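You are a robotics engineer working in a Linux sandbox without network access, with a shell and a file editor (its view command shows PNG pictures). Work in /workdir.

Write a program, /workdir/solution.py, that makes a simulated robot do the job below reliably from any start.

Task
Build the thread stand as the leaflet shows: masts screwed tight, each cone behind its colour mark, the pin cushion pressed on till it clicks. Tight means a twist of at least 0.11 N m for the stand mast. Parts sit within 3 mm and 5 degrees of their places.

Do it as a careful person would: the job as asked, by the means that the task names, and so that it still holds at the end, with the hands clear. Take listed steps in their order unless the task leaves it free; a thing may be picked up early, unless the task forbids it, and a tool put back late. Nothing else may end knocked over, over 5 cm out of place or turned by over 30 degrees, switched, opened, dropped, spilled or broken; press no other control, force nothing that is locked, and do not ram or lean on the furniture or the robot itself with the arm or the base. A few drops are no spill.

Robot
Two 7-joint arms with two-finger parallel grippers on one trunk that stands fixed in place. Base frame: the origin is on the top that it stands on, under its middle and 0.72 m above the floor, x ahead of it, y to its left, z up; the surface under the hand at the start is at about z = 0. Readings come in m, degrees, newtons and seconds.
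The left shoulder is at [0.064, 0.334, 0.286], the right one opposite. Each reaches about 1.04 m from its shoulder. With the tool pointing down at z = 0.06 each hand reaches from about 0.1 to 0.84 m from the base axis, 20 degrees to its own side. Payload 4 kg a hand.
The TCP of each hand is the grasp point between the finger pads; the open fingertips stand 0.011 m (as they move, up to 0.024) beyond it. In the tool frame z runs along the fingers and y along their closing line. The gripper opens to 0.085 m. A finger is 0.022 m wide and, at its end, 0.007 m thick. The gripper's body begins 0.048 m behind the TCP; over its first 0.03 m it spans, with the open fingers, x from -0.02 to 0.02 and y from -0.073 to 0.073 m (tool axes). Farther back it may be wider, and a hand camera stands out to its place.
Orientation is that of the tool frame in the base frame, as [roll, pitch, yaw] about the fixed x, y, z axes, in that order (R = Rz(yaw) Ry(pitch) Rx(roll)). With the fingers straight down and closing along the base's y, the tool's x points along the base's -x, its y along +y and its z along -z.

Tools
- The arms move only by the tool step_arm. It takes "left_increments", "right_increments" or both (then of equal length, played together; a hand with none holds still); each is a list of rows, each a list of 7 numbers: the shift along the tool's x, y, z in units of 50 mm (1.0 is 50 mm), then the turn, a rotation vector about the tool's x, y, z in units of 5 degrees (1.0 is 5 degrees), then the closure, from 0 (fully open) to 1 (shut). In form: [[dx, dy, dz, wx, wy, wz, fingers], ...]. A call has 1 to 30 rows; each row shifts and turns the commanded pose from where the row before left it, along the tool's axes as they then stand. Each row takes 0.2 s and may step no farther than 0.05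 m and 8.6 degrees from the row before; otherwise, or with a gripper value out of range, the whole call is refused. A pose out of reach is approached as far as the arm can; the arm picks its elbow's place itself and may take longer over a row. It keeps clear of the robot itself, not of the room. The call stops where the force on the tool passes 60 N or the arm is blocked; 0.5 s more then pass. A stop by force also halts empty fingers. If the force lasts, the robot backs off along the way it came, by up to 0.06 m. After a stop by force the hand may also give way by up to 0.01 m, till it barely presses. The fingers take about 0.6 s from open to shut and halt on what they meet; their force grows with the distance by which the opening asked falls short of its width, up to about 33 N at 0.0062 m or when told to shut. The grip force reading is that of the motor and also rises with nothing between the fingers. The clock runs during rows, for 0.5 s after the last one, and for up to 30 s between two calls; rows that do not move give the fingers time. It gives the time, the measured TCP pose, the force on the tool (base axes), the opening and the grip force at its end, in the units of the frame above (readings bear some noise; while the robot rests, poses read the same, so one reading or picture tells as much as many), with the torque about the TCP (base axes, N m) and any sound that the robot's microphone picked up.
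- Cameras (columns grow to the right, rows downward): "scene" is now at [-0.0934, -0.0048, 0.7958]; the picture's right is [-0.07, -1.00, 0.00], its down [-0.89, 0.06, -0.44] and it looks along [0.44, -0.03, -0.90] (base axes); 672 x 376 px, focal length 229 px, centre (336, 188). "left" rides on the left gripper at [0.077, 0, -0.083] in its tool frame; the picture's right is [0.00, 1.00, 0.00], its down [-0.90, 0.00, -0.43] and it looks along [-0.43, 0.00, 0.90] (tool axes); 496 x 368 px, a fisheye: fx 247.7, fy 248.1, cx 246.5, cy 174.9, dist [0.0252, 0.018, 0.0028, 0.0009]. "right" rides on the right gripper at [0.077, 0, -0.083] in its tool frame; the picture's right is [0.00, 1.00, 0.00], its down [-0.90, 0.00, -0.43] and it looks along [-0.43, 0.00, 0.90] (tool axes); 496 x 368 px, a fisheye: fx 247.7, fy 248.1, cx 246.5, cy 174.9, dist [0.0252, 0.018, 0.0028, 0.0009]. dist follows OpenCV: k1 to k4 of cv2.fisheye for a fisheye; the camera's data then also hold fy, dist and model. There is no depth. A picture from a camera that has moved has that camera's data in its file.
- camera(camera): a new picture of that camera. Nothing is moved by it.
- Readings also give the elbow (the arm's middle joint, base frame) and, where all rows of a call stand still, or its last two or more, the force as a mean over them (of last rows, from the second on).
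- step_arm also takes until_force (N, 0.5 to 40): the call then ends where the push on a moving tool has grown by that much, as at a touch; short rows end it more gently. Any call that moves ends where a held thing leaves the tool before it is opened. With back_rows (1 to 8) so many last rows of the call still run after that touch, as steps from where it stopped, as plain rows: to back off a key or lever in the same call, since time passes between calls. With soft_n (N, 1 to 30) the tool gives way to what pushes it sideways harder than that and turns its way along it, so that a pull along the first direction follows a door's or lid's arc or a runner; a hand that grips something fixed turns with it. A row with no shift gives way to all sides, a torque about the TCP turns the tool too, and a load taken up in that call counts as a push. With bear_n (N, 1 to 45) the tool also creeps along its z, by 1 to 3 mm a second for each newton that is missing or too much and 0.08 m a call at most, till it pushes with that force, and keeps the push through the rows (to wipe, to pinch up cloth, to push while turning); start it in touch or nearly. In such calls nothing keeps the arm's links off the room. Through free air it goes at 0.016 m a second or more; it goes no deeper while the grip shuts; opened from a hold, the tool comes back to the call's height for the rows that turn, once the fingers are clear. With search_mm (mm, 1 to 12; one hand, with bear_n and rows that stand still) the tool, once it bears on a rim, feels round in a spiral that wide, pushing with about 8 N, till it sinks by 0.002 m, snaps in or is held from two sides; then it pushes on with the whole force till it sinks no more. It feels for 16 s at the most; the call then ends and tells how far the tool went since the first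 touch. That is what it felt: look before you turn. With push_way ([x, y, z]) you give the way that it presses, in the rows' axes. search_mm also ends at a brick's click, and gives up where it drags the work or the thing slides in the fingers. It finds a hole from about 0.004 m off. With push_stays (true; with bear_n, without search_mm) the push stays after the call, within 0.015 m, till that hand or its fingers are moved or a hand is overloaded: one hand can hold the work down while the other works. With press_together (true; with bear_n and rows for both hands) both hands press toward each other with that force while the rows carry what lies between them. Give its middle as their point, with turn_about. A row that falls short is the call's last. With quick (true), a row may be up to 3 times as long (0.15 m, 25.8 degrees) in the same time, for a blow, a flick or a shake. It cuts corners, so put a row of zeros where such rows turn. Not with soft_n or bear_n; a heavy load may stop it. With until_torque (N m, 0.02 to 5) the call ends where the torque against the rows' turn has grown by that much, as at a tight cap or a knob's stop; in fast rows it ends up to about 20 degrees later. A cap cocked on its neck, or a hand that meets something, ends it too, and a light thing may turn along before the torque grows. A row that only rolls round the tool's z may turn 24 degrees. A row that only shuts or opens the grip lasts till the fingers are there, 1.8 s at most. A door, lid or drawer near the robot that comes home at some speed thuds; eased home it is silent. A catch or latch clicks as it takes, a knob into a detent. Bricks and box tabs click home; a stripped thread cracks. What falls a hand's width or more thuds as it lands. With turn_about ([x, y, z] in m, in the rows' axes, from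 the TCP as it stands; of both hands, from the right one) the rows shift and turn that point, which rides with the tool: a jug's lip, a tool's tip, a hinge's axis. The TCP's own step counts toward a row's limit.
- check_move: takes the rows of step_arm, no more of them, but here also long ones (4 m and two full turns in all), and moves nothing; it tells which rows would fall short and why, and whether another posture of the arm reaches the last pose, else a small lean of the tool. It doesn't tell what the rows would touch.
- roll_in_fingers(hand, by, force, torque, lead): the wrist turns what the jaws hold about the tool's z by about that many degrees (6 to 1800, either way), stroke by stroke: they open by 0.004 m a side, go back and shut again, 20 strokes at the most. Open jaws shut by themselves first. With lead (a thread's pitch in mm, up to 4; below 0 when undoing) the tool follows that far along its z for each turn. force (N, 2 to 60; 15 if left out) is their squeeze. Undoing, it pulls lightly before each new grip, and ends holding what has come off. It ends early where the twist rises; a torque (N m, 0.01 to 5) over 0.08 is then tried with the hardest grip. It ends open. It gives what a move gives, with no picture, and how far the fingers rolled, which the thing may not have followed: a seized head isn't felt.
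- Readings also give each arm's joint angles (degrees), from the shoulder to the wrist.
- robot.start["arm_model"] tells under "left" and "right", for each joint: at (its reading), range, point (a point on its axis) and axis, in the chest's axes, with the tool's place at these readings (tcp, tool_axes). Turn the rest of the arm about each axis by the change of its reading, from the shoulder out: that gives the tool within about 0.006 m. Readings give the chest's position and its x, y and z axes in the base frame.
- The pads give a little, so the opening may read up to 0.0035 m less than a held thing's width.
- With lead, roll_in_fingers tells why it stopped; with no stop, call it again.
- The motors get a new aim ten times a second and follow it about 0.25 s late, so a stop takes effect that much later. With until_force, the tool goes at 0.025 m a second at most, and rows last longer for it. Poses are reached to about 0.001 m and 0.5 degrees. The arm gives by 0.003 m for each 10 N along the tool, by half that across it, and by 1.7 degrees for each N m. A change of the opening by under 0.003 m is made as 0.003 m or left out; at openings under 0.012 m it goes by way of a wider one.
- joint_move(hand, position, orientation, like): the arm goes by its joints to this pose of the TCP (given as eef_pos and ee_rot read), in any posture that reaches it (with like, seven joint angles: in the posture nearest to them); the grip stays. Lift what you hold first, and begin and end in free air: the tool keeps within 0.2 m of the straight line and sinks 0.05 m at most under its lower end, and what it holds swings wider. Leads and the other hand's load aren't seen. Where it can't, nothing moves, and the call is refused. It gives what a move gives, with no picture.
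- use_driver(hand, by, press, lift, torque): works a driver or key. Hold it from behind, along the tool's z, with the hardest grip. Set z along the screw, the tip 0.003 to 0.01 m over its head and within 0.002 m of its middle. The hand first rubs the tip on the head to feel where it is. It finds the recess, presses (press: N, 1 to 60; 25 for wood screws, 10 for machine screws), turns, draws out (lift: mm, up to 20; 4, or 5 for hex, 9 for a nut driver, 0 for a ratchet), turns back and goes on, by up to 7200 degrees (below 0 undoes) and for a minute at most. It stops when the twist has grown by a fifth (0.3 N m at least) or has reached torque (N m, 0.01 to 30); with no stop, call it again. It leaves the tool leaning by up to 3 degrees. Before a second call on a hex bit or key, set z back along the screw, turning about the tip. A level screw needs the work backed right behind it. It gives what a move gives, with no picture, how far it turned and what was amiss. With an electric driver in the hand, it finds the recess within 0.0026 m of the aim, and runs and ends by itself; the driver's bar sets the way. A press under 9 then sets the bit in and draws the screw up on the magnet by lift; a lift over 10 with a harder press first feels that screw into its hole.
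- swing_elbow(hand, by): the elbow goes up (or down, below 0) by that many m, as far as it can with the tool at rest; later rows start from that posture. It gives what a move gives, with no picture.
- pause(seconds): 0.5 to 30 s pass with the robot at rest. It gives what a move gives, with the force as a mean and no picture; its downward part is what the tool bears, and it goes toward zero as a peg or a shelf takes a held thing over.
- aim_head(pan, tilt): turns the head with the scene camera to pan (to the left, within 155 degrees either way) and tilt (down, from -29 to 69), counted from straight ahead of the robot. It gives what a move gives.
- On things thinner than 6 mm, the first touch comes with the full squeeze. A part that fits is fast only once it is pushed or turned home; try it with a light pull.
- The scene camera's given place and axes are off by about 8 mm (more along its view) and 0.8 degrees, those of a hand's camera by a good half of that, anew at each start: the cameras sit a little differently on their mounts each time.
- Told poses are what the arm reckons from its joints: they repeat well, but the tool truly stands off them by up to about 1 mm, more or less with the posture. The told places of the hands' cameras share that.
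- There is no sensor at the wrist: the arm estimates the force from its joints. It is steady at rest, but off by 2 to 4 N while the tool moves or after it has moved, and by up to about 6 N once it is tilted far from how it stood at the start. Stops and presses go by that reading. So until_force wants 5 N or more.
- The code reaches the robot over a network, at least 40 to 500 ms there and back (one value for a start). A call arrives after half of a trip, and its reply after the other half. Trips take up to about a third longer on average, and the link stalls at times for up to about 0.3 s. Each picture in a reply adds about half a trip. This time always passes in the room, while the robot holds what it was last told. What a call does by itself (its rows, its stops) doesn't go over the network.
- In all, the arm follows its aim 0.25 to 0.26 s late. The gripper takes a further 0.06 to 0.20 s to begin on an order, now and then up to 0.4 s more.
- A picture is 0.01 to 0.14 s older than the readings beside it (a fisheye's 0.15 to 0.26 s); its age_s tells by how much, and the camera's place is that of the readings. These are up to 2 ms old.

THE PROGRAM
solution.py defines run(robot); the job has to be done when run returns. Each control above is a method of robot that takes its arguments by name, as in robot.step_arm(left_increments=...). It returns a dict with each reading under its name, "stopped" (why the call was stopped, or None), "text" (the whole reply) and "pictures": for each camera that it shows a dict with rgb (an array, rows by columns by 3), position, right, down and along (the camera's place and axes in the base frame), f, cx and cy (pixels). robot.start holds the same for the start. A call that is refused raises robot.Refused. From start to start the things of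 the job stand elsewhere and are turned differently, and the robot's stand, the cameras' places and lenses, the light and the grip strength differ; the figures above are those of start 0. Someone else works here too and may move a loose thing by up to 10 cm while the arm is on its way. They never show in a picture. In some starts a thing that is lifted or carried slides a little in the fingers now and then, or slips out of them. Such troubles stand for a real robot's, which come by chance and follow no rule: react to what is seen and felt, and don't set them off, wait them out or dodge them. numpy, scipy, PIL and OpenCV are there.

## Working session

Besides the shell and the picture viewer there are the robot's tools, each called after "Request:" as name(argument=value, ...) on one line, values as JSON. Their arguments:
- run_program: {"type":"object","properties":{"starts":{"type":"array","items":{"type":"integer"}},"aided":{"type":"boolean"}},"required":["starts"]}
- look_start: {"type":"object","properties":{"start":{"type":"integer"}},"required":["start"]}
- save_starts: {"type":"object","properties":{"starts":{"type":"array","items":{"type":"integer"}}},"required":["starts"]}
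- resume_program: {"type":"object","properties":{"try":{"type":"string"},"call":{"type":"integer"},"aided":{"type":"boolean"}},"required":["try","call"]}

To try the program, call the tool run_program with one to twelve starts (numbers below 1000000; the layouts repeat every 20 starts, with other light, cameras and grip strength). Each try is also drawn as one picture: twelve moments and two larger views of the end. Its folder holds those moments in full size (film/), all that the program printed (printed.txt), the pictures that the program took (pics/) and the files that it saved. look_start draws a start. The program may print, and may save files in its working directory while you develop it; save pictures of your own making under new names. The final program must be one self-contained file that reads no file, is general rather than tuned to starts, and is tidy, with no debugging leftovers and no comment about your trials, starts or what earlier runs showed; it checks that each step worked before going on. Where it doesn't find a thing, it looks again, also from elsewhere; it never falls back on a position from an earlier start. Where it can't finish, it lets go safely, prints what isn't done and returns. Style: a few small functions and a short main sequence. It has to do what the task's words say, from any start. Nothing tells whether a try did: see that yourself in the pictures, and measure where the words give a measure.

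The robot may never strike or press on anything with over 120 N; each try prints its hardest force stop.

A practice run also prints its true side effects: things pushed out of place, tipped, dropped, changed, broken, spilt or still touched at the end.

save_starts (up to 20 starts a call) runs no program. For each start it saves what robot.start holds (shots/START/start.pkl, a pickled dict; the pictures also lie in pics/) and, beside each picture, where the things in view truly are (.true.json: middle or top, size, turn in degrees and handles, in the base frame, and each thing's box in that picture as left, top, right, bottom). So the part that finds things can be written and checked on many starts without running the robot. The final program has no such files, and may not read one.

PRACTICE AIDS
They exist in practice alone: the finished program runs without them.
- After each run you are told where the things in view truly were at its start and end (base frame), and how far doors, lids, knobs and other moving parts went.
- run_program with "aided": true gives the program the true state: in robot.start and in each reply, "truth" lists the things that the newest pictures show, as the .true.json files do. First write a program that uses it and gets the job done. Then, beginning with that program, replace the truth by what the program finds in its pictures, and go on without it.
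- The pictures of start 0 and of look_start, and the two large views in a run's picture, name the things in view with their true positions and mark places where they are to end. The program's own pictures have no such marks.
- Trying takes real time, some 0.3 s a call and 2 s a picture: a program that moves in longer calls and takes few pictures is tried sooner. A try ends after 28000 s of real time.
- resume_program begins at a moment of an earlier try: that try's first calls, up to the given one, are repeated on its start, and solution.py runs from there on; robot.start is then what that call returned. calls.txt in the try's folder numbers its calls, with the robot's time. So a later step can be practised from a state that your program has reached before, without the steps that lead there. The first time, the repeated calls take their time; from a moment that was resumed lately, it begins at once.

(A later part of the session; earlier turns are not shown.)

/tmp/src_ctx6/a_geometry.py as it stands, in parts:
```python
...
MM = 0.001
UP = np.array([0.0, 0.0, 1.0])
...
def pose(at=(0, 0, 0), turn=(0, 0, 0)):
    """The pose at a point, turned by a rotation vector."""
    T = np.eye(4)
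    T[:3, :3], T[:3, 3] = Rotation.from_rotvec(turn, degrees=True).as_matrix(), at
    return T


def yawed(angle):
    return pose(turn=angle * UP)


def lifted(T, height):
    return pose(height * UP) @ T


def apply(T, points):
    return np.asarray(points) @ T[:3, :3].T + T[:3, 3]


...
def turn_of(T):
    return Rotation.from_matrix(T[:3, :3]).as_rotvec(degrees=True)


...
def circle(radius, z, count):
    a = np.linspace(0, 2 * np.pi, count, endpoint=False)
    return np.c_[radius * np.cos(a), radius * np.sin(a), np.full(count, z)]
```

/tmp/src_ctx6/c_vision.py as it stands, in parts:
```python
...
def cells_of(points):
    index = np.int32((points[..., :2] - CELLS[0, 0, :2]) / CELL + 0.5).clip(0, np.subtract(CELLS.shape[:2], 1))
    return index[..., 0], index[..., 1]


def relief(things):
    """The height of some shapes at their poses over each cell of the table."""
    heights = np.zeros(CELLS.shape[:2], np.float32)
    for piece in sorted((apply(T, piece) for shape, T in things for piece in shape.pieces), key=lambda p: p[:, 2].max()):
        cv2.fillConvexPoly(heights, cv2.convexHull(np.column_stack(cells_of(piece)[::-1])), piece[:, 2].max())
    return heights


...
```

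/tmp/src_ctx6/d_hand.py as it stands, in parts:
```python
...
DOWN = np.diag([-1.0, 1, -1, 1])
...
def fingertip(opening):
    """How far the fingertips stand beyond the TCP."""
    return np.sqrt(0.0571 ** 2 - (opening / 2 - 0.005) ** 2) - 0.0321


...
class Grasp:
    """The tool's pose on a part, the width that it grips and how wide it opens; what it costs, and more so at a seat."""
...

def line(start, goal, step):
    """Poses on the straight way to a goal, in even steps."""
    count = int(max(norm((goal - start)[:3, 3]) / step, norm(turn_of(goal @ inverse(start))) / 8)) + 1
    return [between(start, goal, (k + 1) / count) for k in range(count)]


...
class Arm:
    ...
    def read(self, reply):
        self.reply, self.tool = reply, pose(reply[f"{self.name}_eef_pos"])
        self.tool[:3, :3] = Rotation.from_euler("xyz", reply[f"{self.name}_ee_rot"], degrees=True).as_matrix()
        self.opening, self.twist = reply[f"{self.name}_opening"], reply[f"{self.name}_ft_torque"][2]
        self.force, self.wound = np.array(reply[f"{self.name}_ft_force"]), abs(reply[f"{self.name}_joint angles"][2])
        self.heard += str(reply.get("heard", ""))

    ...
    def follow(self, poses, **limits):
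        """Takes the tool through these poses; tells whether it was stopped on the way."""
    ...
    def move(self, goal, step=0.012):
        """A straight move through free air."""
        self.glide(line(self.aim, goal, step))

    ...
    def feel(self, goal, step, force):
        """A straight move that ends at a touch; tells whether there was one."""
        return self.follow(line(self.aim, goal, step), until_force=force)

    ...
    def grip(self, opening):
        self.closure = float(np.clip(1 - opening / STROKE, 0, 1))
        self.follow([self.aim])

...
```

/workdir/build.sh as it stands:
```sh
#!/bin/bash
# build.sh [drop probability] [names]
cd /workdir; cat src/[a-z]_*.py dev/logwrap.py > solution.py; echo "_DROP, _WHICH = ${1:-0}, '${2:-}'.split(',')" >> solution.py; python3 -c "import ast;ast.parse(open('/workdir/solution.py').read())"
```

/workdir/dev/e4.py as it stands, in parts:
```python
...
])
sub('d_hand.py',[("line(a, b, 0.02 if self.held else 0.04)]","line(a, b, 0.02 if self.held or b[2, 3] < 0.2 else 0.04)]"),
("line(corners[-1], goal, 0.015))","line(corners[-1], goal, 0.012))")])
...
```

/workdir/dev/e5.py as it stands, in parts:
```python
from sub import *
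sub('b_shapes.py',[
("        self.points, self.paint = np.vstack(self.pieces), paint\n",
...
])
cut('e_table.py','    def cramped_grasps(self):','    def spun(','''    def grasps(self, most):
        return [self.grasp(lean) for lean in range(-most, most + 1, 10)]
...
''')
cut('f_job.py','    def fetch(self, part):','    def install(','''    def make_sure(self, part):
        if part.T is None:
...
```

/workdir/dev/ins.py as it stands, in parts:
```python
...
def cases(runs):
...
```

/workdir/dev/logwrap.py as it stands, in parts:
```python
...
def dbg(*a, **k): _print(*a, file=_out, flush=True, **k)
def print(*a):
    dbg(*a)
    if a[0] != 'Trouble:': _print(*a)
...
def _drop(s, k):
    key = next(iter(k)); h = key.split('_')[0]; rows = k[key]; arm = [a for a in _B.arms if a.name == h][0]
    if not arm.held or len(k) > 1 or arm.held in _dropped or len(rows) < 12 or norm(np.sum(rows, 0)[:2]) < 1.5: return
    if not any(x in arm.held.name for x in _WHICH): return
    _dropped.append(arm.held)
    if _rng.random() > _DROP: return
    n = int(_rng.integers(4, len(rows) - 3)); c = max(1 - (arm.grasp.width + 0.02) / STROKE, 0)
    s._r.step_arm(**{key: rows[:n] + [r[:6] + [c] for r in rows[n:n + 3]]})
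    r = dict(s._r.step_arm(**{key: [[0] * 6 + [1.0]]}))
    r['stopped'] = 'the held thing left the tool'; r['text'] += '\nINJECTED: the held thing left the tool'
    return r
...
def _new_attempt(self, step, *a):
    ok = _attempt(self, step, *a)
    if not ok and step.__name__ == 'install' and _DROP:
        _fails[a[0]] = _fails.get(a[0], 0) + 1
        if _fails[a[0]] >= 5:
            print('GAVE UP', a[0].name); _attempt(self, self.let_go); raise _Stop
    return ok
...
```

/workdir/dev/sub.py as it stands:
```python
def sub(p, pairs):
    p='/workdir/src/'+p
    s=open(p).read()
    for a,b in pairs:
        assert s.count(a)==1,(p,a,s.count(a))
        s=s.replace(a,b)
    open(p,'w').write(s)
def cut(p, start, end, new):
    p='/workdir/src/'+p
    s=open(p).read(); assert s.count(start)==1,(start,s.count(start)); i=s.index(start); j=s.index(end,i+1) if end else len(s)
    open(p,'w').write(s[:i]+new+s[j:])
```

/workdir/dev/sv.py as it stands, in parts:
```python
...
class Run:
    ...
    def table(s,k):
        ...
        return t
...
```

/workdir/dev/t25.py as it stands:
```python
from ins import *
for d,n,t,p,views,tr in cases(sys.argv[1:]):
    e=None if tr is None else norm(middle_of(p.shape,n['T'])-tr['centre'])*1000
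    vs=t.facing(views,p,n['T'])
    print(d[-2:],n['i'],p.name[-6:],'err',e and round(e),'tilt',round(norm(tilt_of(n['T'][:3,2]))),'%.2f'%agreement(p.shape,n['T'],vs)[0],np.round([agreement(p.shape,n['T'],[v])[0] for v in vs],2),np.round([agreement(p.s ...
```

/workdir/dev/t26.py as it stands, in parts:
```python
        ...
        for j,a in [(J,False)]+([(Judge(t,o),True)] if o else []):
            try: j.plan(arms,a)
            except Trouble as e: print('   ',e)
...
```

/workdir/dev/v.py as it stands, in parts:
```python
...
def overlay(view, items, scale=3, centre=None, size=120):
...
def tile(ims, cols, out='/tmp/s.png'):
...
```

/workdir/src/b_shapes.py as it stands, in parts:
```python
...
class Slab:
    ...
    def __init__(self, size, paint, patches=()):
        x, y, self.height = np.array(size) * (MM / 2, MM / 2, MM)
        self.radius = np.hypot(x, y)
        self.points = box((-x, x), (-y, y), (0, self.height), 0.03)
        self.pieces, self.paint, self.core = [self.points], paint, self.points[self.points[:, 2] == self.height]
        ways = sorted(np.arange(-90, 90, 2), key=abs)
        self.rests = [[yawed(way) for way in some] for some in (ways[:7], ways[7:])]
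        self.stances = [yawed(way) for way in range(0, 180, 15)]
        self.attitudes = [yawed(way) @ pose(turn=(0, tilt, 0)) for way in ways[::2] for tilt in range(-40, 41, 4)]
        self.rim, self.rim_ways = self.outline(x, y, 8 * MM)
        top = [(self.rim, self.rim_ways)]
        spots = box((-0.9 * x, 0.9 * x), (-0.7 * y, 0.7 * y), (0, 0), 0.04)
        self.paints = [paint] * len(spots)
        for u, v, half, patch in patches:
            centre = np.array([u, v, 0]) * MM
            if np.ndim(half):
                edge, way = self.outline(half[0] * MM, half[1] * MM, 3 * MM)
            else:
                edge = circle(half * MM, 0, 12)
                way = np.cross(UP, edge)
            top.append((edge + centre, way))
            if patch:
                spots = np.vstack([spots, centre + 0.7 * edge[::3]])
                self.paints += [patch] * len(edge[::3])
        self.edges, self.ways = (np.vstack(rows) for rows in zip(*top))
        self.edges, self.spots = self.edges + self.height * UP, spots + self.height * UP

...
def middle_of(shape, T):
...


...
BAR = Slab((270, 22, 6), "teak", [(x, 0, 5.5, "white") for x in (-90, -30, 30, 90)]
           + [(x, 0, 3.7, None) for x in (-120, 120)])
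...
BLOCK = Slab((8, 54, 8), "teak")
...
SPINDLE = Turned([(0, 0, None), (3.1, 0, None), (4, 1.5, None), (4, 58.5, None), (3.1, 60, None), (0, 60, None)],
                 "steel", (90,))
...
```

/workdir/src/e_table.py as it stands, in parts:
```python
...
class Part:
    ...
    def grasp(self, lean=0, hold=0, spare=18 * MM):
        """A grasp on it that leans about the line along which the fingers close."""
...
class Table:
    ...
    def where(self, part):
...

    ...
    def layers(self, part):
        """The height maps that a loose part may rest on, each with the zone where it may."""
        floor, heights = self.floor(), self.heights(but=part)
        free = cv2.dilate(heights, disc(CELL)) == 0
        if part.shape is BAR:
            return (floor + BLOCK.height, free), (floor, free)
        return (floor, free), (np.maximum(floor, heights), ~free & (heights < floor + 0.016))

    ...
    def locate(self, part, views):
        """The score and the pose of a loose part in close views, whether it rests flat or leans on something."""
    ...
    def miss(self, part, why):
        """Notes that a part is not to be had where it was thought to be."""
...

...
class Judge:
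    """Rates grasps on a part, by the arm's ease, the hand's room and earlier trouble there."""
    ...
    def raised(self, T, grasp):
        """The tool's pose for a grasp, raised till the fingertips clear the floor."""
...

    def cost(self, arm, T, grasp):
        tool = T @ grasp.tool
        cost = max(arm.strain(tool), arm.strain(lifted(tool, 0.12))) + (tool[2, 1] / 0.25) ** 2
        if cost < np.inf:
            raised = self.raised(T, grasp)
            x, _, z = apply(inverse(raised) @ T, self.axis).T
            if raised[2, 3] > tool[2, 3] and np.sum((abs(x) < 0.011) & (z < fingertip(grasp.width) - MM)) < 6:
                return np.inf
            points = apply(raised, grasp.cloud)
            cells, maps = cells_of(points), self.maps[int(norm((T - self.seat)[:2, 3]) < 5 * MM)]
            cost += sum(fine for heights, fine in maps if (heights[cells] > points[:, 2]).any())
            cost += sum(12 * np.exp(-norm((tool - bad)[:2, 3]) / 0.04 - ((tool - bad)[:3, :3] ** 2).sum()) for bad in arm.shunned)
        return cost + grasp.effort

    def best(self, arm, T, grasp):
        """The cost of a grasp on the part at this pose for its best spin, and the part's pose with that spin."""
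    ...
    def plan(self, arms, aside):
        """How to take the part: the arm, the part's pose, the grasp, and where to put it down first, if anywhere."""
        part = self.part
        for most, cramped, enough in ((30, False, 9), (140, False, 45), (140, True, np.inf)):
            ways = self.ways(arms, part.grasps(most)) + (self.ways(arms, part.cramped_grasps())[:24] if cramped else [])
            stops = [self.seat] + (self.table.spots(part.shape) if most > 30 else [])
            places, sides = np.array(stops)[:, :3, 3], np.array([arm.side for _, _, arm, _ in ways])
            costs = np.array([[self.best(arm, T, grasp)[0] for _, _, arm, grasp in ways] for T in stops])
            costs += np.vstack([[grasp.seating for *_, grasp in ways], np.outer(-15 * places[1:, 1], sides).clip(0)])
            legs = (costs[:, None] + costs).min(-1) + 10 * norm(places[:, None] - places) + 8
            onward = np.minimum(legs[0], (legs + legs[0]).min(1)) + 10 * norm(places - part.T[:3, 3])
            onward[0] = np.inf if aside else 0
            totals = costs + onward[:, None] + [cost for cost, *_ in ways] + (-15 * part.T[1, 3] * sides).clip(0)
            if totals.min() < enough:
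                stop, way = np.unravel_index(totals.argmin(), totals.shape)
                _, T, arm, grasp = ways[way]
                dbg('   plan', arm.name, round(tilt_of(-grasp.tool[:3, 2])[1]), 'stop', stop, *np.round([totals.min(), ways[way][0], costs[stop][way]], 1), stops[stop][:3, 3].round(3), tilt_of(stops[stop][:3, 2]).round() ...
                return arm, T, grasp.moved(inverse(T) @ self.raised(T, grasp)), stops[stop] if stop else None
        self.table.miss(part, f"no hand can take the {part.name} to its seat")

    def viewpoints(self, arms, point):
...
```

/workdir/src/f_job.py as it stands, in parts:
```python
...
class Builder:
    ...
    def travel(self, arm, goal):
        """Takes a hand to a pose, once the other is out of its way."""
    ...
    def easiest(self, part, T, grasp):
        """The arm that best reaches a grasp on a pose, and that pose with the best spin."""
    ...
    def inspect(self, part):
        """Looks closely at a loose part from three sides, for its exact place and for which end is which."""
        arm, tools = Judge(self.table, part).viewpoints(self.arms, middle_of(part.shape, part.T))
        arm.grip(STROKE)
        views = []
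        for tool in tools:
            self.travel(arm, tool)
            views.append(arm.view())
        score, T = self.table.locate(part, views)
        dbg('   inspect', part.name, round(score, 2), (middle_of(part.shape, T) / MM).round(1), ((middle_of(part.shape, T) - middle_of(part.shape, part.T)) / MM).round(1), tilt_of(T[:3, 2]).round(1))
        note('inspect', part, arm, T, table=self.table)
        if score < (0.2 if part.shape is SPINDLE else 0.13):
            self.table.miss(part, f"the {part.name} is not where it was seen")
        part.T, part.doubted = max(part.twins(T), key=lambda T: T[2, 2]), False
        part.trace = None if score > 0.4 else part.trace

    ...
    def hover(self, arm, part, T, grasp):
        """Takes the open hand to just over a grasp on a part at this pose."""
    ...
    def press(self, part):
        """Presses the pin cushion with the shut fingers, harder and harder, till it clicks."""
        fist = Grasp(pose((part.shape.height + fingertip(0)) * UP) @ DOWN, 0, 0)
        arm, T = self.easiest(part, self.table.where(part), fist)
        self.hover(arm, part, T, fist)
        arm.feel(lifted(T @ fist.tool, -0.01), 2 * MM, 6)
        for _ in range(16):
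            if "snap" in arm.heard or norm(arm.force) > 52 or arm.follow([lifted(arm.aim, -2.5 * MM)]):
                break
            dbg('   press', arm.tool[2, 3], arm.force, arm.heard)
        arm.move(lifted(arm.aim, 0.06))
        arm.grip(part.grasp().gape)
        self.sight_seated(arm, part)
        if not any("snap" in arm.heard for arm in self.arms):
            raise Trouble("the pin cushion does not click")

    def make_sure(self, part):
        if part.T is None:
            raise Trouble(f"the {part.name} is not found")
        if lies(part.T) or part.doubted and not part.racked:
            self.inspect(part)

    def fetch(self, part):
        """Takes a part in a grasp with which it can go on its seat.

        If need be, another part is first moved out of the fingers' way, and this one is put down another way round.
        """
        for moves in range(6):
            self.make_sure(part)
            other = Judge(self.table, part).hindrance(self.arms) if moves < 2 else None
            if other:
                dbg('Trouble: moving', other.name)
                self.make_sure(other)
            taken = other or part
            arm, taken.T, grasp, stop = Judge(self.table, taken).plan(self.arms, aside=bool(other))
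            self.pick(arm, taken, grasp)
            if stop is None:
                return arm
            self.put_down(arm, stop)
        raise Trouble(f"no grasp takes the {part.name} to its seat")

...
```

View /workdir/runs/021_start16/film.png

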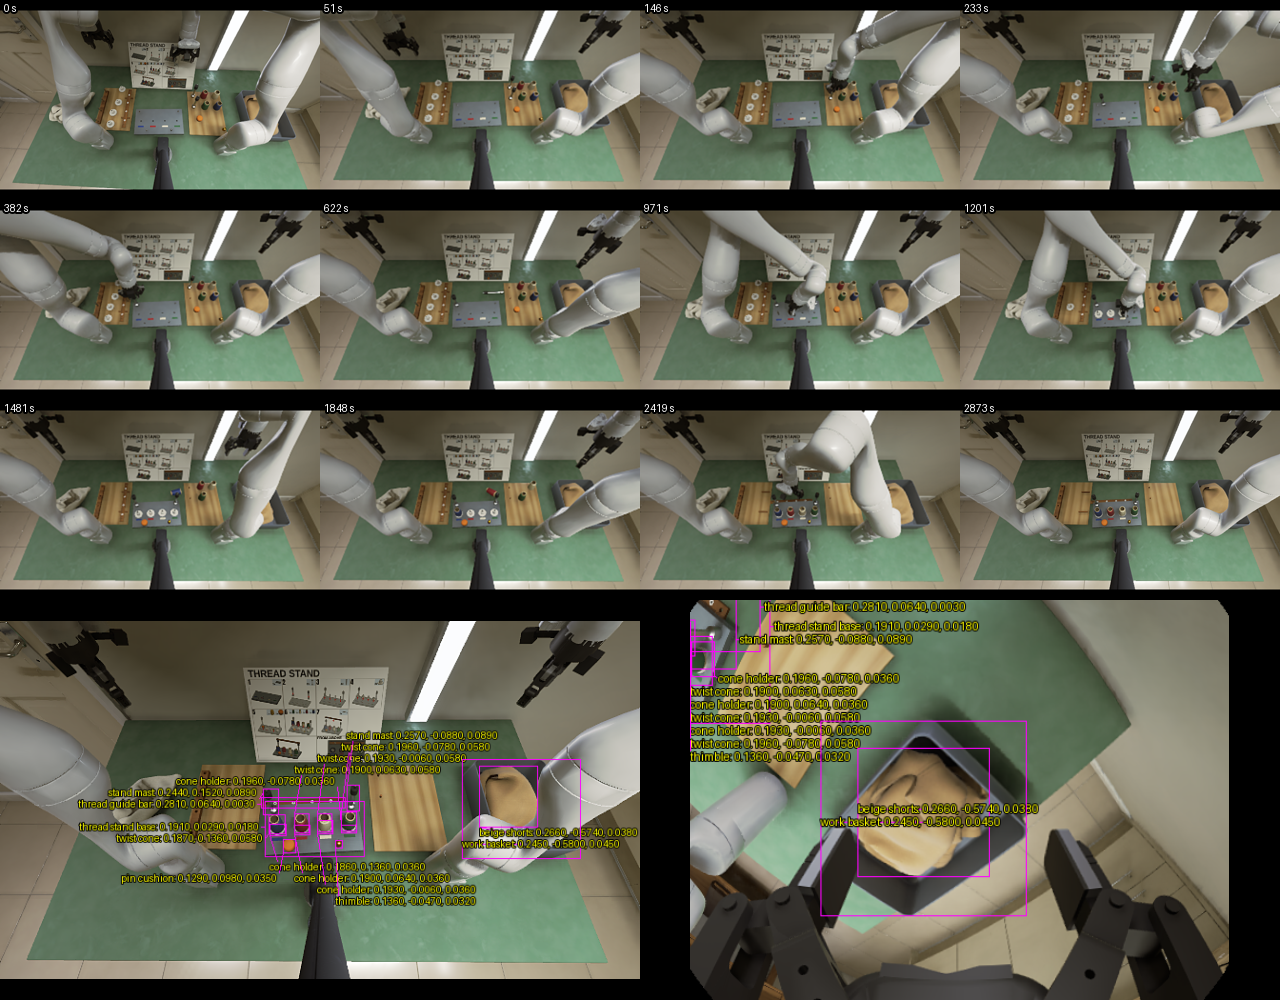

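```bash
cd /workdir/dev; export OMP_NUM_THREADS=1; python3 - <<'E'
from sub import *
sub('d_hand.py',[("""def line(start, goal, step):
""",'''def fist(height, lean=0):
    """The shut fingers with their tips at a height."""
    return Grasp(pose(height * UP, (0, lean, 0)) @ pose(fingertip(0) * UP) @ DOWN, 0, 0, abs(lean) / 10)


def line(start, goal, step):
''')])
sub('e_table.py',[
("""            return (floor + BLOCK.height, free), (floor, free)
""","""            return [(floor + BLOCK.height, free), (floor, free)] + [(0 * floor + z, heights < z + 0.02) for z in (0.035, 0.06, 0.091)]
"""),
("""            if raised[2, 3] > tool[2, 3] and np.sum((abs(x) < 0.011) & (z < fingertip(grasp.width) - MM)) < 6:
""","""            gripped = np.sum((abs(x) < 0.011) & (z < fingertip(grasp.width) - MM)) > 5 and grasp.width
            if raised[2, 3] > tool[2, 3] and not gripped:
"""),
("""        self.table.miss(part, f"no hand can take the {part.name} to its seat")
""",'''        return None

    def drag(self, arms):
        """How to draw the part into the open by its top: the arm, the pose of its shut fingers, and the shift."""
        points, middle = apply(self.part.T, self.part.shape.points), middle_of(self.part.shape, self.part.T)
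        room = ndimage.distance_transform_edt(np.maximum(self.floor, self.heights) < points[:, 2].min() + 4 * MM)
        shift = max(circle(0.03, 0, 24),
                    key=lambda shift: sum(np.sqrt(room[cells_of(points + share * shift)]).mean() for share in (0.2, 0.6, 1)))
        top = relief([(self.part.shape, self.part.T)])[cells_of(middle)] if self.part.shape is not BAR else middle[2] + 3 * MM
        fists, places = [fist(top, lean) for lean in (0, -20, 20)], [middle * (1, 1, 0) + share * shift for share in (0, 0.15, 0.3)]
        ways = [(sum(self.cost(arm, pose(end) @ yawed(spin), shut) for end in (place, place + shift)) + k,
                 arm, pose(place) @ yawed(spin) @ shut.tool)
                for arm in arms for shut in fists for k, place in enumerate(places) for spin in range(0, 360, 10)]
        cost, arm, tool = min(ways, key=score_of)
        dbg('   plan', arm.name, 0, 'stop', 0, round(cost, 1), (shift / MM).round(), tool[:3, 3].round(3), 'drag')
        if cost == np.inf:
            self.table.miss(self.part, f"no hand can get at the {self.part.name}")
        return arm, tool, shift
'''),
])
sub('f_job.py',[
("""        fist = Grasp(pose((part.shape.height + fingertip(0)) * UP) @ DOWN, 0, 0)
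        arm, T = self.easiest(part, self.table.where(part), fist)
        self.hover(arm, part, T, fist)
        arm.feel(lifted(T @ fist.tool, -0.01), 2 * MM, 6)
""","""        shut = fist(part.shape.height)
        arm, T = self.easiest(part, self.table.where(part), shut)
        self.hover(arm, part, T, shut)
        arm.feel(lifted(T @ shut.tool, -0.01), 2 * MM, 6)
"""),
("""    def make_sure(self, part):
""",'''    def drag(self, part):
        """Draws a part that no grasp reaches into the open, with the shut fingers pressed on its top."""
        arm, tool, shift = Judge(self.table, part).drag(self.arms)
        arm.grip(0)
        self.travel(arm, lifted(tool, 0.03))
        if not arm.feel(lifted(tool, -8 * MM), 2 * MM, 6):
            self.table.miss(part, f"the fingers do not meet the {part.name}")
        start = lifted(arm.aim, -3 * MM)
        arm.follow([start] * 2 + line(start, pose(shift) @ start, 3 * MM), until_force=30)
        dbg('   put', part.name, 'short', round((arm.tool - tool)[2, 3] / MM, 1), arm.force)
        arm.move(lifted(arm.aim, 0.04))
        part.T, part.doubted = pose(0.7 * shift) @ part.T, True

    def make_sure(self, part):
'''),
("""            arm, taken.T, grasp, stop = Judge(self.table, taken).plan(self.arms, aside=bool(other))
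""","""            plan = Judge(self.table, taken).plan(self.arms, aside=bool(other))
            if plan is None:
                self.drag(taken)
                continue
            arm, taken.T, grasp, stop = plan
"""),
])
s=open('logwrap.py').read()
s=s.replace("arm.held in _dropped or","_dropped.count(arm.held) >= max(_DROP, 1) or").replace("_fails[a[0]] >= 5","_fails[a[0]] >= 4 + _DROP")
open('logwrap.py','w').write(s)
s=open('t26.py').read()
s=s.replace("try: j.plan(arms,a)","try: j.plan(arms,a) or j.drag(arms)")
open('t26.py','w').write(s)
E
cd ..; ./build.sh 4 bar; python3 dev/names.py; cd dev; python3 t25.py 021_start16 | tail -5; i=$(python3 t25.py 021_start16 | grep bar | head -1 | awk '{print $3}'); echo $i; python3 t26.py 021_start16 $(python3 t25.py 021_start16 | grep bar | head -1 | awk '{print $2}'); python3 t26.py 019_start12 350
```

```text
unused []
never read ['call']
16 752 d cone err 1 tilt 0 0.46 [0.39 0.49 0.44] [0.6  0.77 0.64]
16 870 de bar err 1 tilt 0 0.51 [0.63 0.55 0.29] [0.81 0.78 0.5 ]
16 926 de bar err 1 tilt 0 0.51 [0.64 0.54 0.28] [0.81 0.78 0.47]
16 1006 de bar err 1 tilt 0 0.51 [0.63 0.53 0.29] [0.8  0.77 0.48]
16 1086 de bar err 1 tilt 0 0.24 [0.29 0.23 0.18] [0.47 0.4  0.33]
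de
16 870 guide bar [0. 0. 0.] hindrance None inf
   plan right 0 stop 0 2.4 [29. -8.  0.] [0.28 0.06 0.03] drag
   3s
12 350 spindle [ 86. -27.   0.] hindrance cone holder inf
   plan left 0 stop 0 17.0 [21. 21.  0.] [0.29 0.29 0.04] drag
   plan left -20 stop 37 22.8 7.2 0.9 [0.23 0.1  0.  ] [0. 0. 0.] w 0.021 0.03900000000000001
   59s
```

Request:
run_program(starts=[18,19], aided=true)

```text
start 18: the program ran to its end; ended at 1449 s after 594 calls; force stops 0; side effects: none; picture: runs/022_start18/film.png
truly, at the start (base frame, m): thread stand base middle [0.289, -0.111, 0.018], turned -26.0 degrees; spindle middle [0.22, 0.245, 0.038], turned 90.0 degrees; cone holder middle [0.261, 0.193, 0.024], turned 137.0 degrees; twist cone middle [0.342, -0.481, 0.041], turned 88.0 degrees; spindle middle [0.29, 0.245, 0.038], turned 90.0 degrees; cone holder middle [0.472, 0.242, 0.024], turned 88.0 degrees; twist cone middle [0.424, -0.409, 0.041], turned 88.0 degrees; spindle middle [0.36, 0.245, 0.038], turned 90.0 degrees; cone holder middle [0.184, 0.201, 0.024], turned 174.0 degrees; twist cone middle [0.422, -0.484, 0.041], turned 88.0 degrees; spindle middle [0.43, 0.245, 0.038], turned 90.0 degrees; cone holder middle [0.373, 0.143, 0.024], turned -81.0 degrees; twist cone middle [0.344, -0.406, 0.041], turned 88.0 degrees; thread guide bar middle [0.325, 0.087, 0.019], turned 0.0 degrees; thimble middle [0.283, -0.44, 0.02], turned 163.0 degrees; stand mast middle [0.427, -0.339, 0.077], turned 88.0 degrees
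truly, at the end (base frame, m): thread stand base middle [0.29, -0.111, 0.018], turned -26.0 degrees; cone holder middle [0.193, -0.064, 0.036], turned 161.0 degrees; twist cone middle [0.194, -0.065, 0.058], turned 73.0 degrees; cone holder middle [0.259, -0.095, 0.036], turned 71.0 degrees; twist cone middle [0.26, -0.095, 0.058], turned 52.0 degrees; cone holder middle [0.388, -0.159, 0.036], turned 87.0 degrees; twist cone middle [0.325, -0.128, 0.058], turned 73.0 degrees; cone holder middle [0.323, -0.127, 0.036], turned -62.0 degrees; twist cone middle [0.387, -0.161, 0.058], turned 41.0 degrees; thread guide bar middle [0.317, -0.057, 0.148], turned -26.0 degrees; thimble middle [0.33, -0.195, 0.032], turned -113.0 degrees; stand mast middle [0.424, -0.109, 0.089], turned 122.0 degrees; stand mast middle [0.208, -0.004, 0.089], turned 102.0 degrees; pin cushion middle [0.2, -0.132, 0.035], turned 122.0 degrees; cone board middle [0.314, -0.41, 0.01], turned -92.0 degrees; pressing cloth middle [0.294, 0.451, 0.024], its own corners [[0.284, 0.43, 0.017], [0.22, 0.555, 0.011], [0.257, 0.538, 0.03], [0.432, 0.348, 0.001]], 28% lying open
The thread stand is built.

start 19: the program ran to its end; ended at 3362 s after 1146 calls; force stops 0; side effects: none; picture: runs/022_start19/film.png
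truly, at the start (base frame, m): thread stand base middle [0.359, -0.039, 0.018], turned 94.0 degrees; spindle middle [0.2, 0.346, 0.038], turned 89.0 degrees; cone holder middle [0.191, 0.274, 0.024], turned 89.0 degrees; twist cone middle [0.355, -0.39, 0.041], turned 90.0 degrees; spindle middle [0.27, 0.346, 0.038], turned 89.0 degrees; cone holder middle [0.267, 0.273, 0.024], turned 89.0 degrees; twist cone middle [0.435, -0.315, 0.041], turned 90.0 degrees; spindle middle [0.34, 0.345, 0.038], turned 89.0 degrees; cone holder middle [0.356, 0.291, 0.024], turned 58.0 degrees; twist cone middle [0.435, -0.39, 0.041], turned 90.0 degrees; spindle middle [0.41, 0.344, 0.038], turned 89.0 degrees; cone holder middle [0.466, 0.291, 0.022], turned 49.0 degrees; twist cone middle [0.355, -0.315, 0.041], turned 90.0 degrees; thread guide bar middle [0.303, 0.187, 0.019], turned -1.0 degrees; thimble middle [0.25, -0.328, 0.02], turned 62.0 degrees; stand mast middle [0.435, -0.245, 0.077], turned 90.0 degrees
truly, at the end (base frame, m): thread stand base middle [0.358, -0.04, 0.018], turned 94.0 degrees; cone holder middle [0.356, -0.003, 0.036], turned 144.0 degrees; twist cone middle [0.368, -0.146, 0.058], turned 148.0 degrees; cone holder middle [0.36, -0.075, 0.036], turned -168.0 degrees; twist cone middle [0.36, -0.075, 0.058], turned -85.0 degrees; cone holder middle [0.367, -0.147, 0.036], turned -160.0 degrees; twist cone middle [0.356, -0.002, 0.058], turned 174.0 degrees; cone holder middle [0.351, 0.067, 0.036], turned -125.0 degrees; twist cone middle [0.351, 0.067, 0.058], turned 34.0 degrees; thread guide bar middle [0.224, -0.019, 0.003], turned -81.0 degrees; thimble middle [0.41, 0.036, 0.032], turned -143.0 degrees; stand mast middle [0.307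, -0.164, 0.089], turned 114.0 degrees; stand mast middle [0.29, 0.076, 0.089], turned 164.0 degrees; pin cushion middle [0.421, -0.108, 0.035], turned 69.0 degrees; pressing cloth middle [0.294, 0.551, 0.024], its own corners [[0.284, 0.53, 0.017], [0.22, 0.655, 0.011], [0.257, 0.638, 0.03], [0.432, 0.448, 0.001]], 28% lying open; beige shorts middle [0.316, -0.624, 0.038], its own corners (two of the hem, then the upper outer ends) [[0.326, -0.578, 0.005], [0.196, -0.587, 0.005], [0.198, -0.692, 0.01], [0.346, -0.717, 0.006]], the middle of its top edge [0.24, -0.644, 0.005], 18% lying open
GAVE UP guide bar
```

```bash
cd /workdir && python3 dev/sum.py -t 022_start18 022_start19; cd dev; OMP_NUM_THREADS=1 python3 t25.py 022_start18 022_start19
```

```text
##### 022_start18
 cal.76 cal.75 .57 .53 .48 .48 .48 .48 .43 .46 .45 .4 .39 .35 .56
mast: N.41[427,-338,77|0,0] <r0 0> S.56 I1 C.6 screw r120 C.43 C.58
guide bar: <l-10 0> S.71 SLIP F:bar .37[318,36,3]
guide bar: N.55[318,38,4|0,0] <r0 1> P-2 N.71[325,8,4|0,0] <l0 0> S.78 I0 C.79 **The thread stand is built.**
##### 022_start19
 cal.8 cal.82 .48 .44 .41 .4 .37 .52 .5 .44 .48 .44 .44 .4 .49
thimble: <l10 7> S.76 **the fingers missed the thimble** F:thim .51[259,-387,20]
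thimble: N.29[260,-387,19|0,0] <r-20 6> S.82 I0 C.72
guide bar: <l-10 1> S.73 SLIP
guide bar: N.47[302,187,19|0,0] <l-10 1> S.73 SLIP F:bar .22[299,133,11]
guide bar: N.14[288,122,11|0,0] <r0 5> P12 N.34[286,152,20|0,0] <r-10 4> S.58 SLIP F:bar .26[301,138,19]
guide bar: N.13[295,124,3|0,0] **the guide bar is not where it was seen** F:bar .19[244,155,19]
guide bar: N.07[254,150,11|0,0] **the guide bar is not where it was seen** F:bar .13[303,136,11]
guide bar: N.13[292,130,11|0,0] **the guide bar is not where it was seen** F:bar .1[307,162,19]
guide bar: N.17[301,131,11|0,0] <r0 3> P6 N.27[294,160,19|0,0] <r-20 4> S.42 SLIP F:bar .31[252,-12,11]
guide bar: N.15[258,-10,11|0,0] <l0 2> P4 N.57[251,-11,3|0,0] <l0 1> P-1 N.61[222,-19,2|0,0] <l0 1> S.79 SLIP **GAVE UP guide bar**
18 122 mast err 1 tilt 0 0.41 [0.43 0.46 0.3 ] [0.51 0.57 0.46]
18 514 de bar err 1 tilt 0 0.55 [0.57 0.52 0.48] [0.76 0.74 0.71]
18 528 de bar err 1 tilt 0 0.71 [0.59 0.72 0.73] [0.81 0.82 0.84]
19 401 himble err 1 tilt 0 0.29 [0.26 0.3  0.3 ] [0.77 0.83 0.83]
19 585 de bar err 1 tilt 0 0.47 [0.42 0.55 0.37] [0.65 0.73 0.68]
19 652 de bar err 18 tilt 0 0.14 [0.   0.35 0.13] [0.01 0.49 0.32]
19 667 de bar err 2 tilt 0 0.34 [0.44 0.34 0.2 ] [0.69 0.53 0.59]
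19 755 de bar err 23 tilt 0 0.13 [0.03 0.25 0.14] [0.12 0.43 0.36]
19 834 de bar err None tilt 0 0.08 [0.08 0.03 0.14] [0.23 0.12 0.34]
19 915 de bar err 16 tilt 0 0.13 [0.01 0.33 0.13] [0.04 0.45 0.32]
19 994 de bar err 11 tilt 0 0.17 [0.   0.27 0.25] [0.   0.42 0.51]
19 1009 de bar err 5 tilt 0 0.27 [0.39 0.3  0.1 ] [0.64 0.46 0.19]
19 1101 de bar err 6 tilt 0 0.15 [0.11 0.28 0.09] [0.28 0.48 0.29]
19 1113 de bar err None tilt 0 0.57 [0.53 0.51 0.61] [0.83 0.81 0.81]
19 1128 de bar err None tilt 0 0.61 [0.57 0.71 0.48] [0.8  0.81 0.82]
```

```bash
cd /workdir/dev; export OMP_NUM_THREADS=1; python3 - <<'E'
from ins import *
ims=[]
for d,n,t,p,views,tr in cases(['022_start19']):
    if n['i'] in (652,755,1101):
        print(n['i'],tr,middle_of(BAR,n['T']),turn_of(n['T']))
        for v in views: ims.append(overlay(v,[(BAR,n['T'])],1))
tile(ims,3)
E
```

```text
652 {'name': 'thread guide bar', 'centre': [0.301, 0.126, 0.022], 'size': [0.27, 0.022, 0.006], 'yaw': -22.0, 'tilt': 3, 'foot_top_z': [0.015, 0.029]} [0.29 0.12 0.01] [  0.     0.   -24.46]
755 {'name': 'thread guide bar', 'centre': [0.303, 0.136, 0.021], 'size': [0.27, 0.022, 0.006], 'yaw': -18.0, 'tilt': 3, 'foot_top_z': [0.015, 0.028]} [0.3  0.12 0.  ] [ -0.    0.  -18.9]
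1101 {'name': 'thread guide bar', 'centre': [0.256, -0.01, 0.017], 'size': [0.27, 0.022, 0.006], 'yaw': -71.0, 'tilt': 162, 'foot_top_z': [0.0, 0.034]} [ 0.26 -0.01  0.01] [  0.     0.   -70.32]
```

View /tmp/s.png

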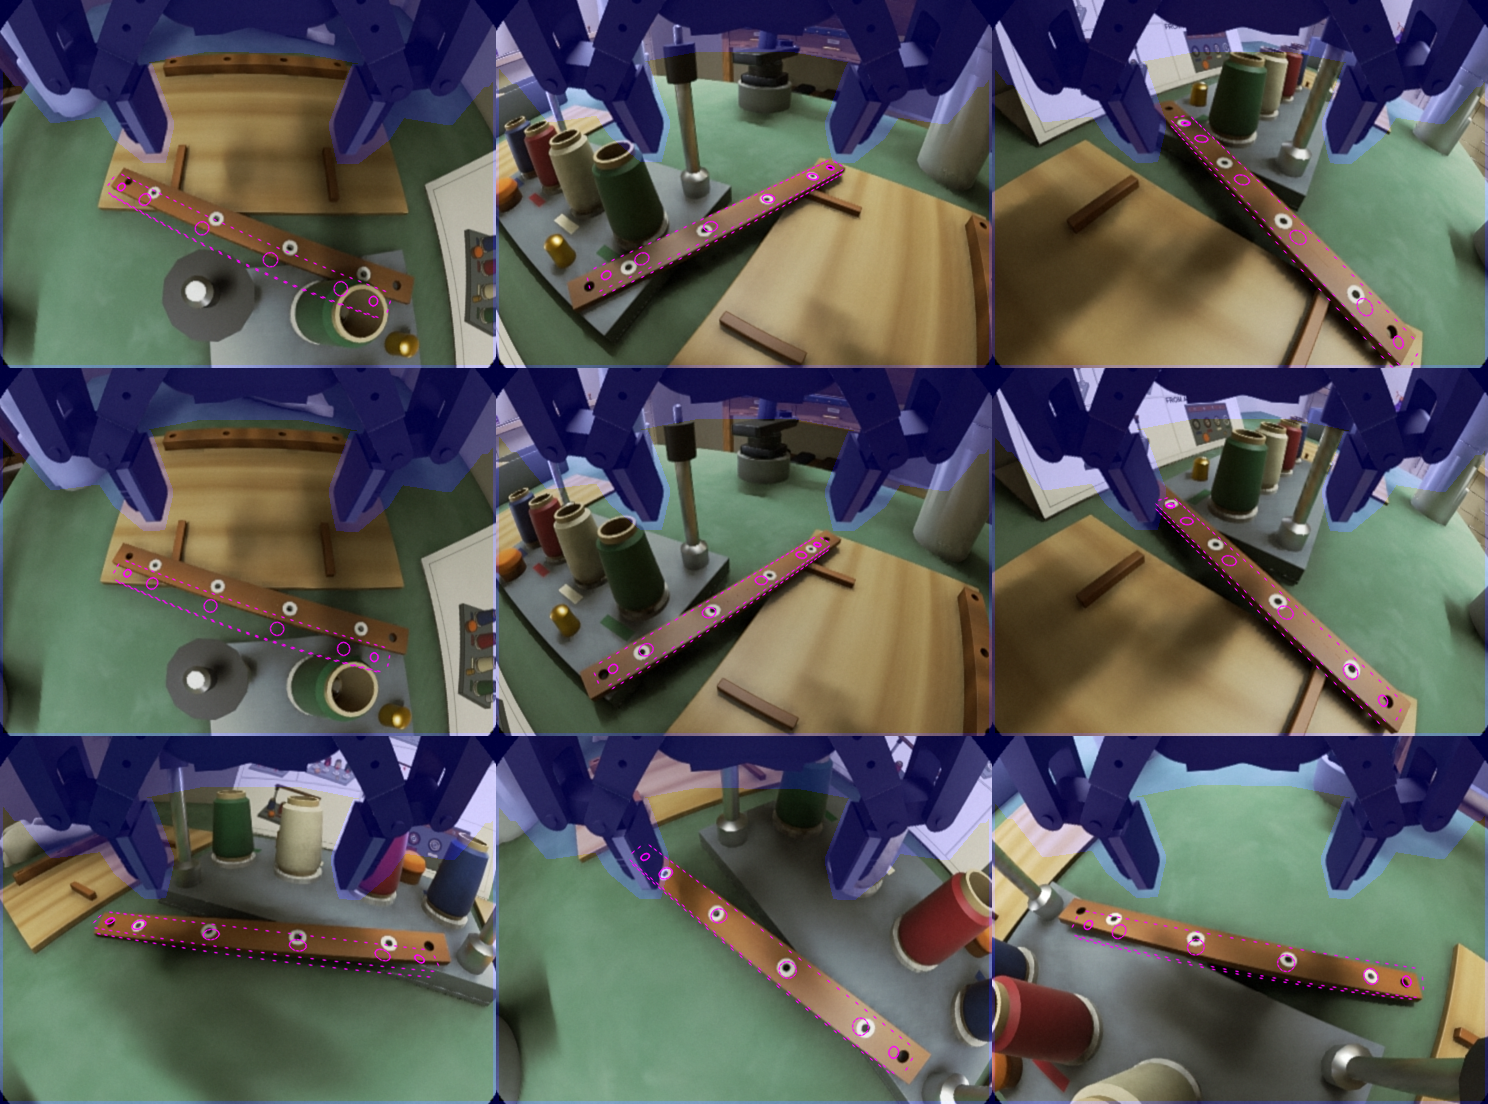

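```bash
cd /workdir/dev; export OMP_NUM_THREADS=1; python3 - <<'E'
from sub import *
sub('b_shapes.py',[("for way in ways[::2] for tilt in range(-40, 41, 4)]","for way in range(0, 180, 3) for tilt in range(-36, 37, 4)]")])
E
cat > t29.py <<'E'
from ins import *
for d,n,t,p,views,tr in cases(['022_start19']):
    if str(n['i']) in sys.argv[1:]:
        p.T=n['T']; t0=time.time(); sc,T=t.locate(p,views); print(n['i'],round(sc,2),middle_of(BAR,T)*1000,turn_of(T),tr and tr['centre'],round(time.time()-t0))
E
python3 t29.py 652 755 834 & python3 t29.py 915 994 1101; wait; python3 - <<'E'
import cv2
im=cv2.imread('/workdir/start0/pics/000_scene.png'); print(im.shape)
E
ls /tmp/*leaf* /workdir/pics 2>/dev/null | head
```

```text
652 0.54 [301.09 126.85  22.19] [ -0.9    5.19 157.58] [0.301, 0.126, 0.022] 30
755 0.56 [303.28 135.65  21.41] [ -0.52   5.41 161.66] [0.303, 0.136, 0.021] 28
834 0.25 [244.8  154.24  20.  ] [ -0.18   6.65 161.65] None 29
915 0.56 [303.21 135.79  21.51] [ -0.84   5.29 161.75] [0.303, 0.136, 0.021] 30
994 0.54 [301.74 135.55  20.81] [ -0.48   5.79 161.71] [0.303, 0.136, 0.021] 29
1101 0.49 [256.47  -9.6   17.45] [-16.02 -13.2  108.35] [0.256, -0.01, 0.017] 30
(376, 672, 3)
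/workdir/pics:
a.png
b.png
sheet0.png
sheet1.png
```

```bash
cd /workdir/dev; export OMP_NUM_THREADS=1; python3 - <<'E'
from sv import *
R=Run('021_start15'); best=[]
for i in R.cams:
    p=R.L[i][2]['pictures']; p=list(p.values())[0]; im=cv2.imdecode(p['rgb'],1)
    g=im.astype(int); w=((g.min(2)>120)&(g.max(2)-g.min(2)<25)).mean(); best.append((w*(p['position'][0]>0.4),i,im))
best.sort(key=lambda x:-x[0])
tile([cv2.resize(im[::-1,::-1,::-1],None,fx=1.6,fy=1.6,interpolation=cv2.INTER_CUBIC) for _,_,im in best[:4]],2)
E
```

```text
(no output)
```

View /tmp/s.png

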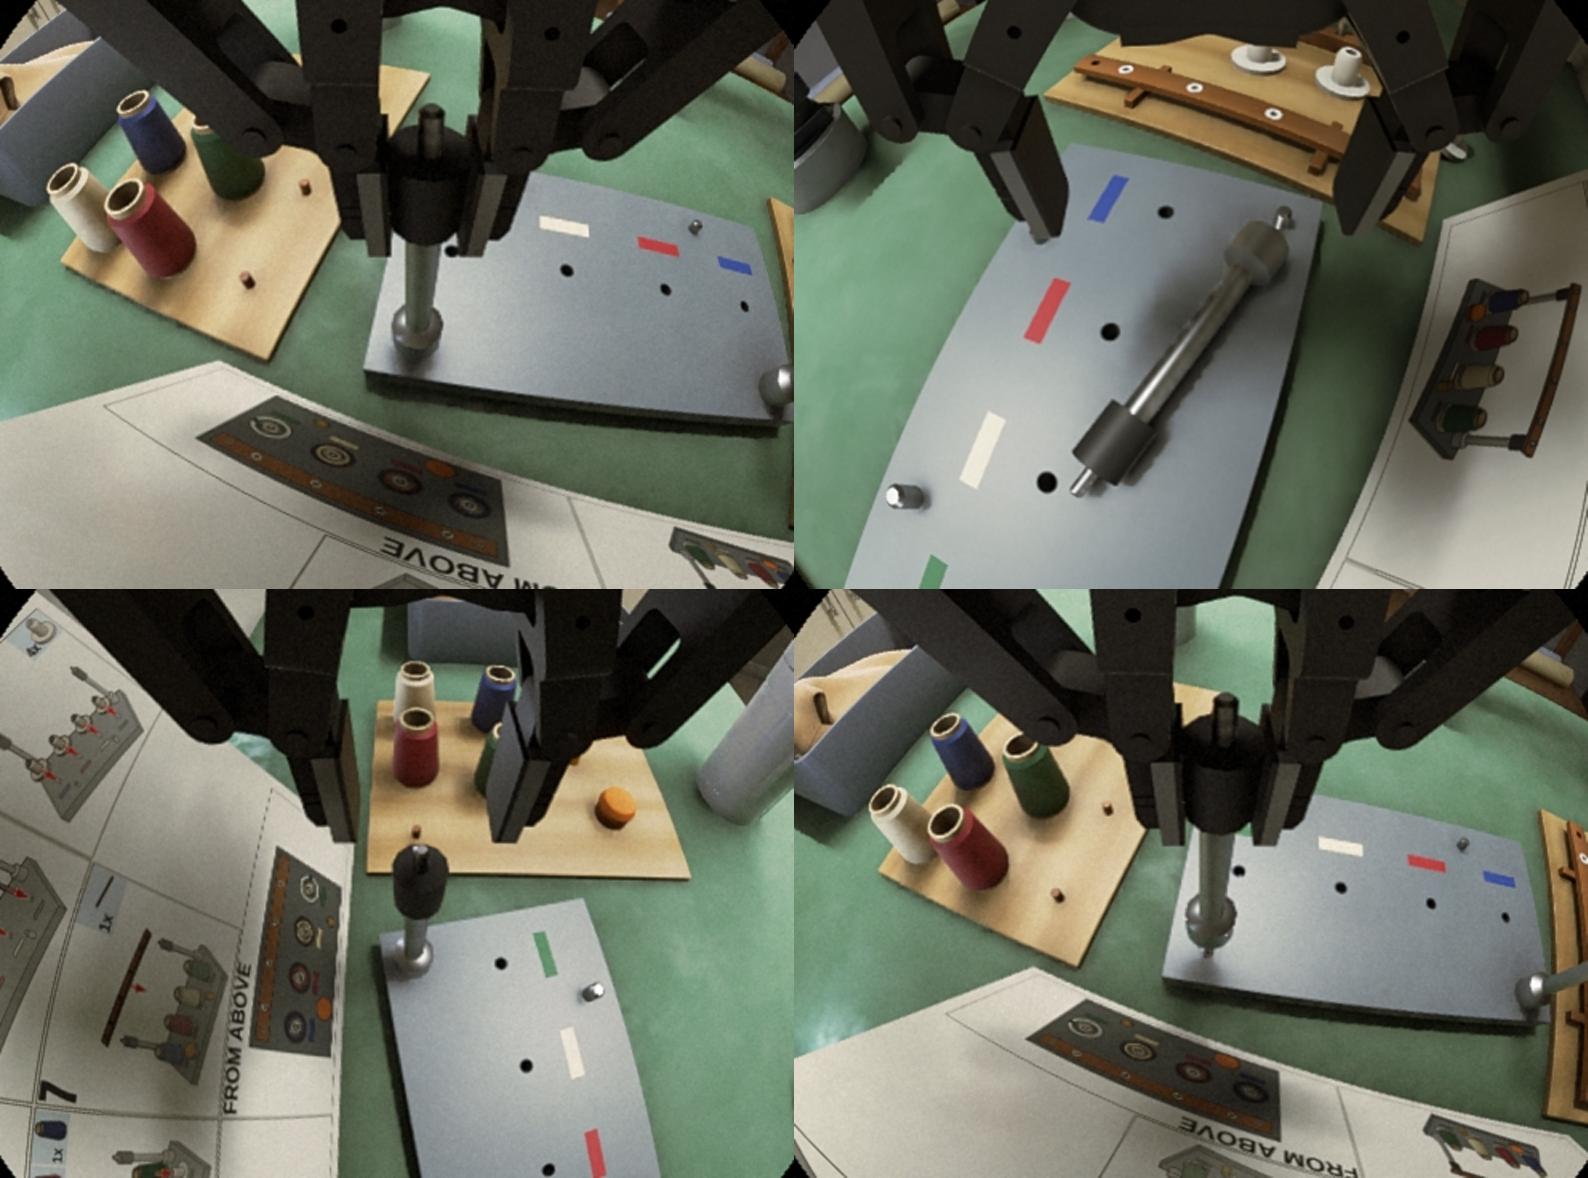

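```bash
cd /workdir/dev; python3 - <<'E'
from sub import *
sub('f_job.py',[("if score < (0.2 if part.shape is SPINDLE else 0.13):","if score < {SPINDLE: 0.2, BAR: 0.3}.get(part.shape, 0.13):")])
E
cd ..; ./build.sh; python3 dev/names.py
```

```text
unused []
never read ['call']
```

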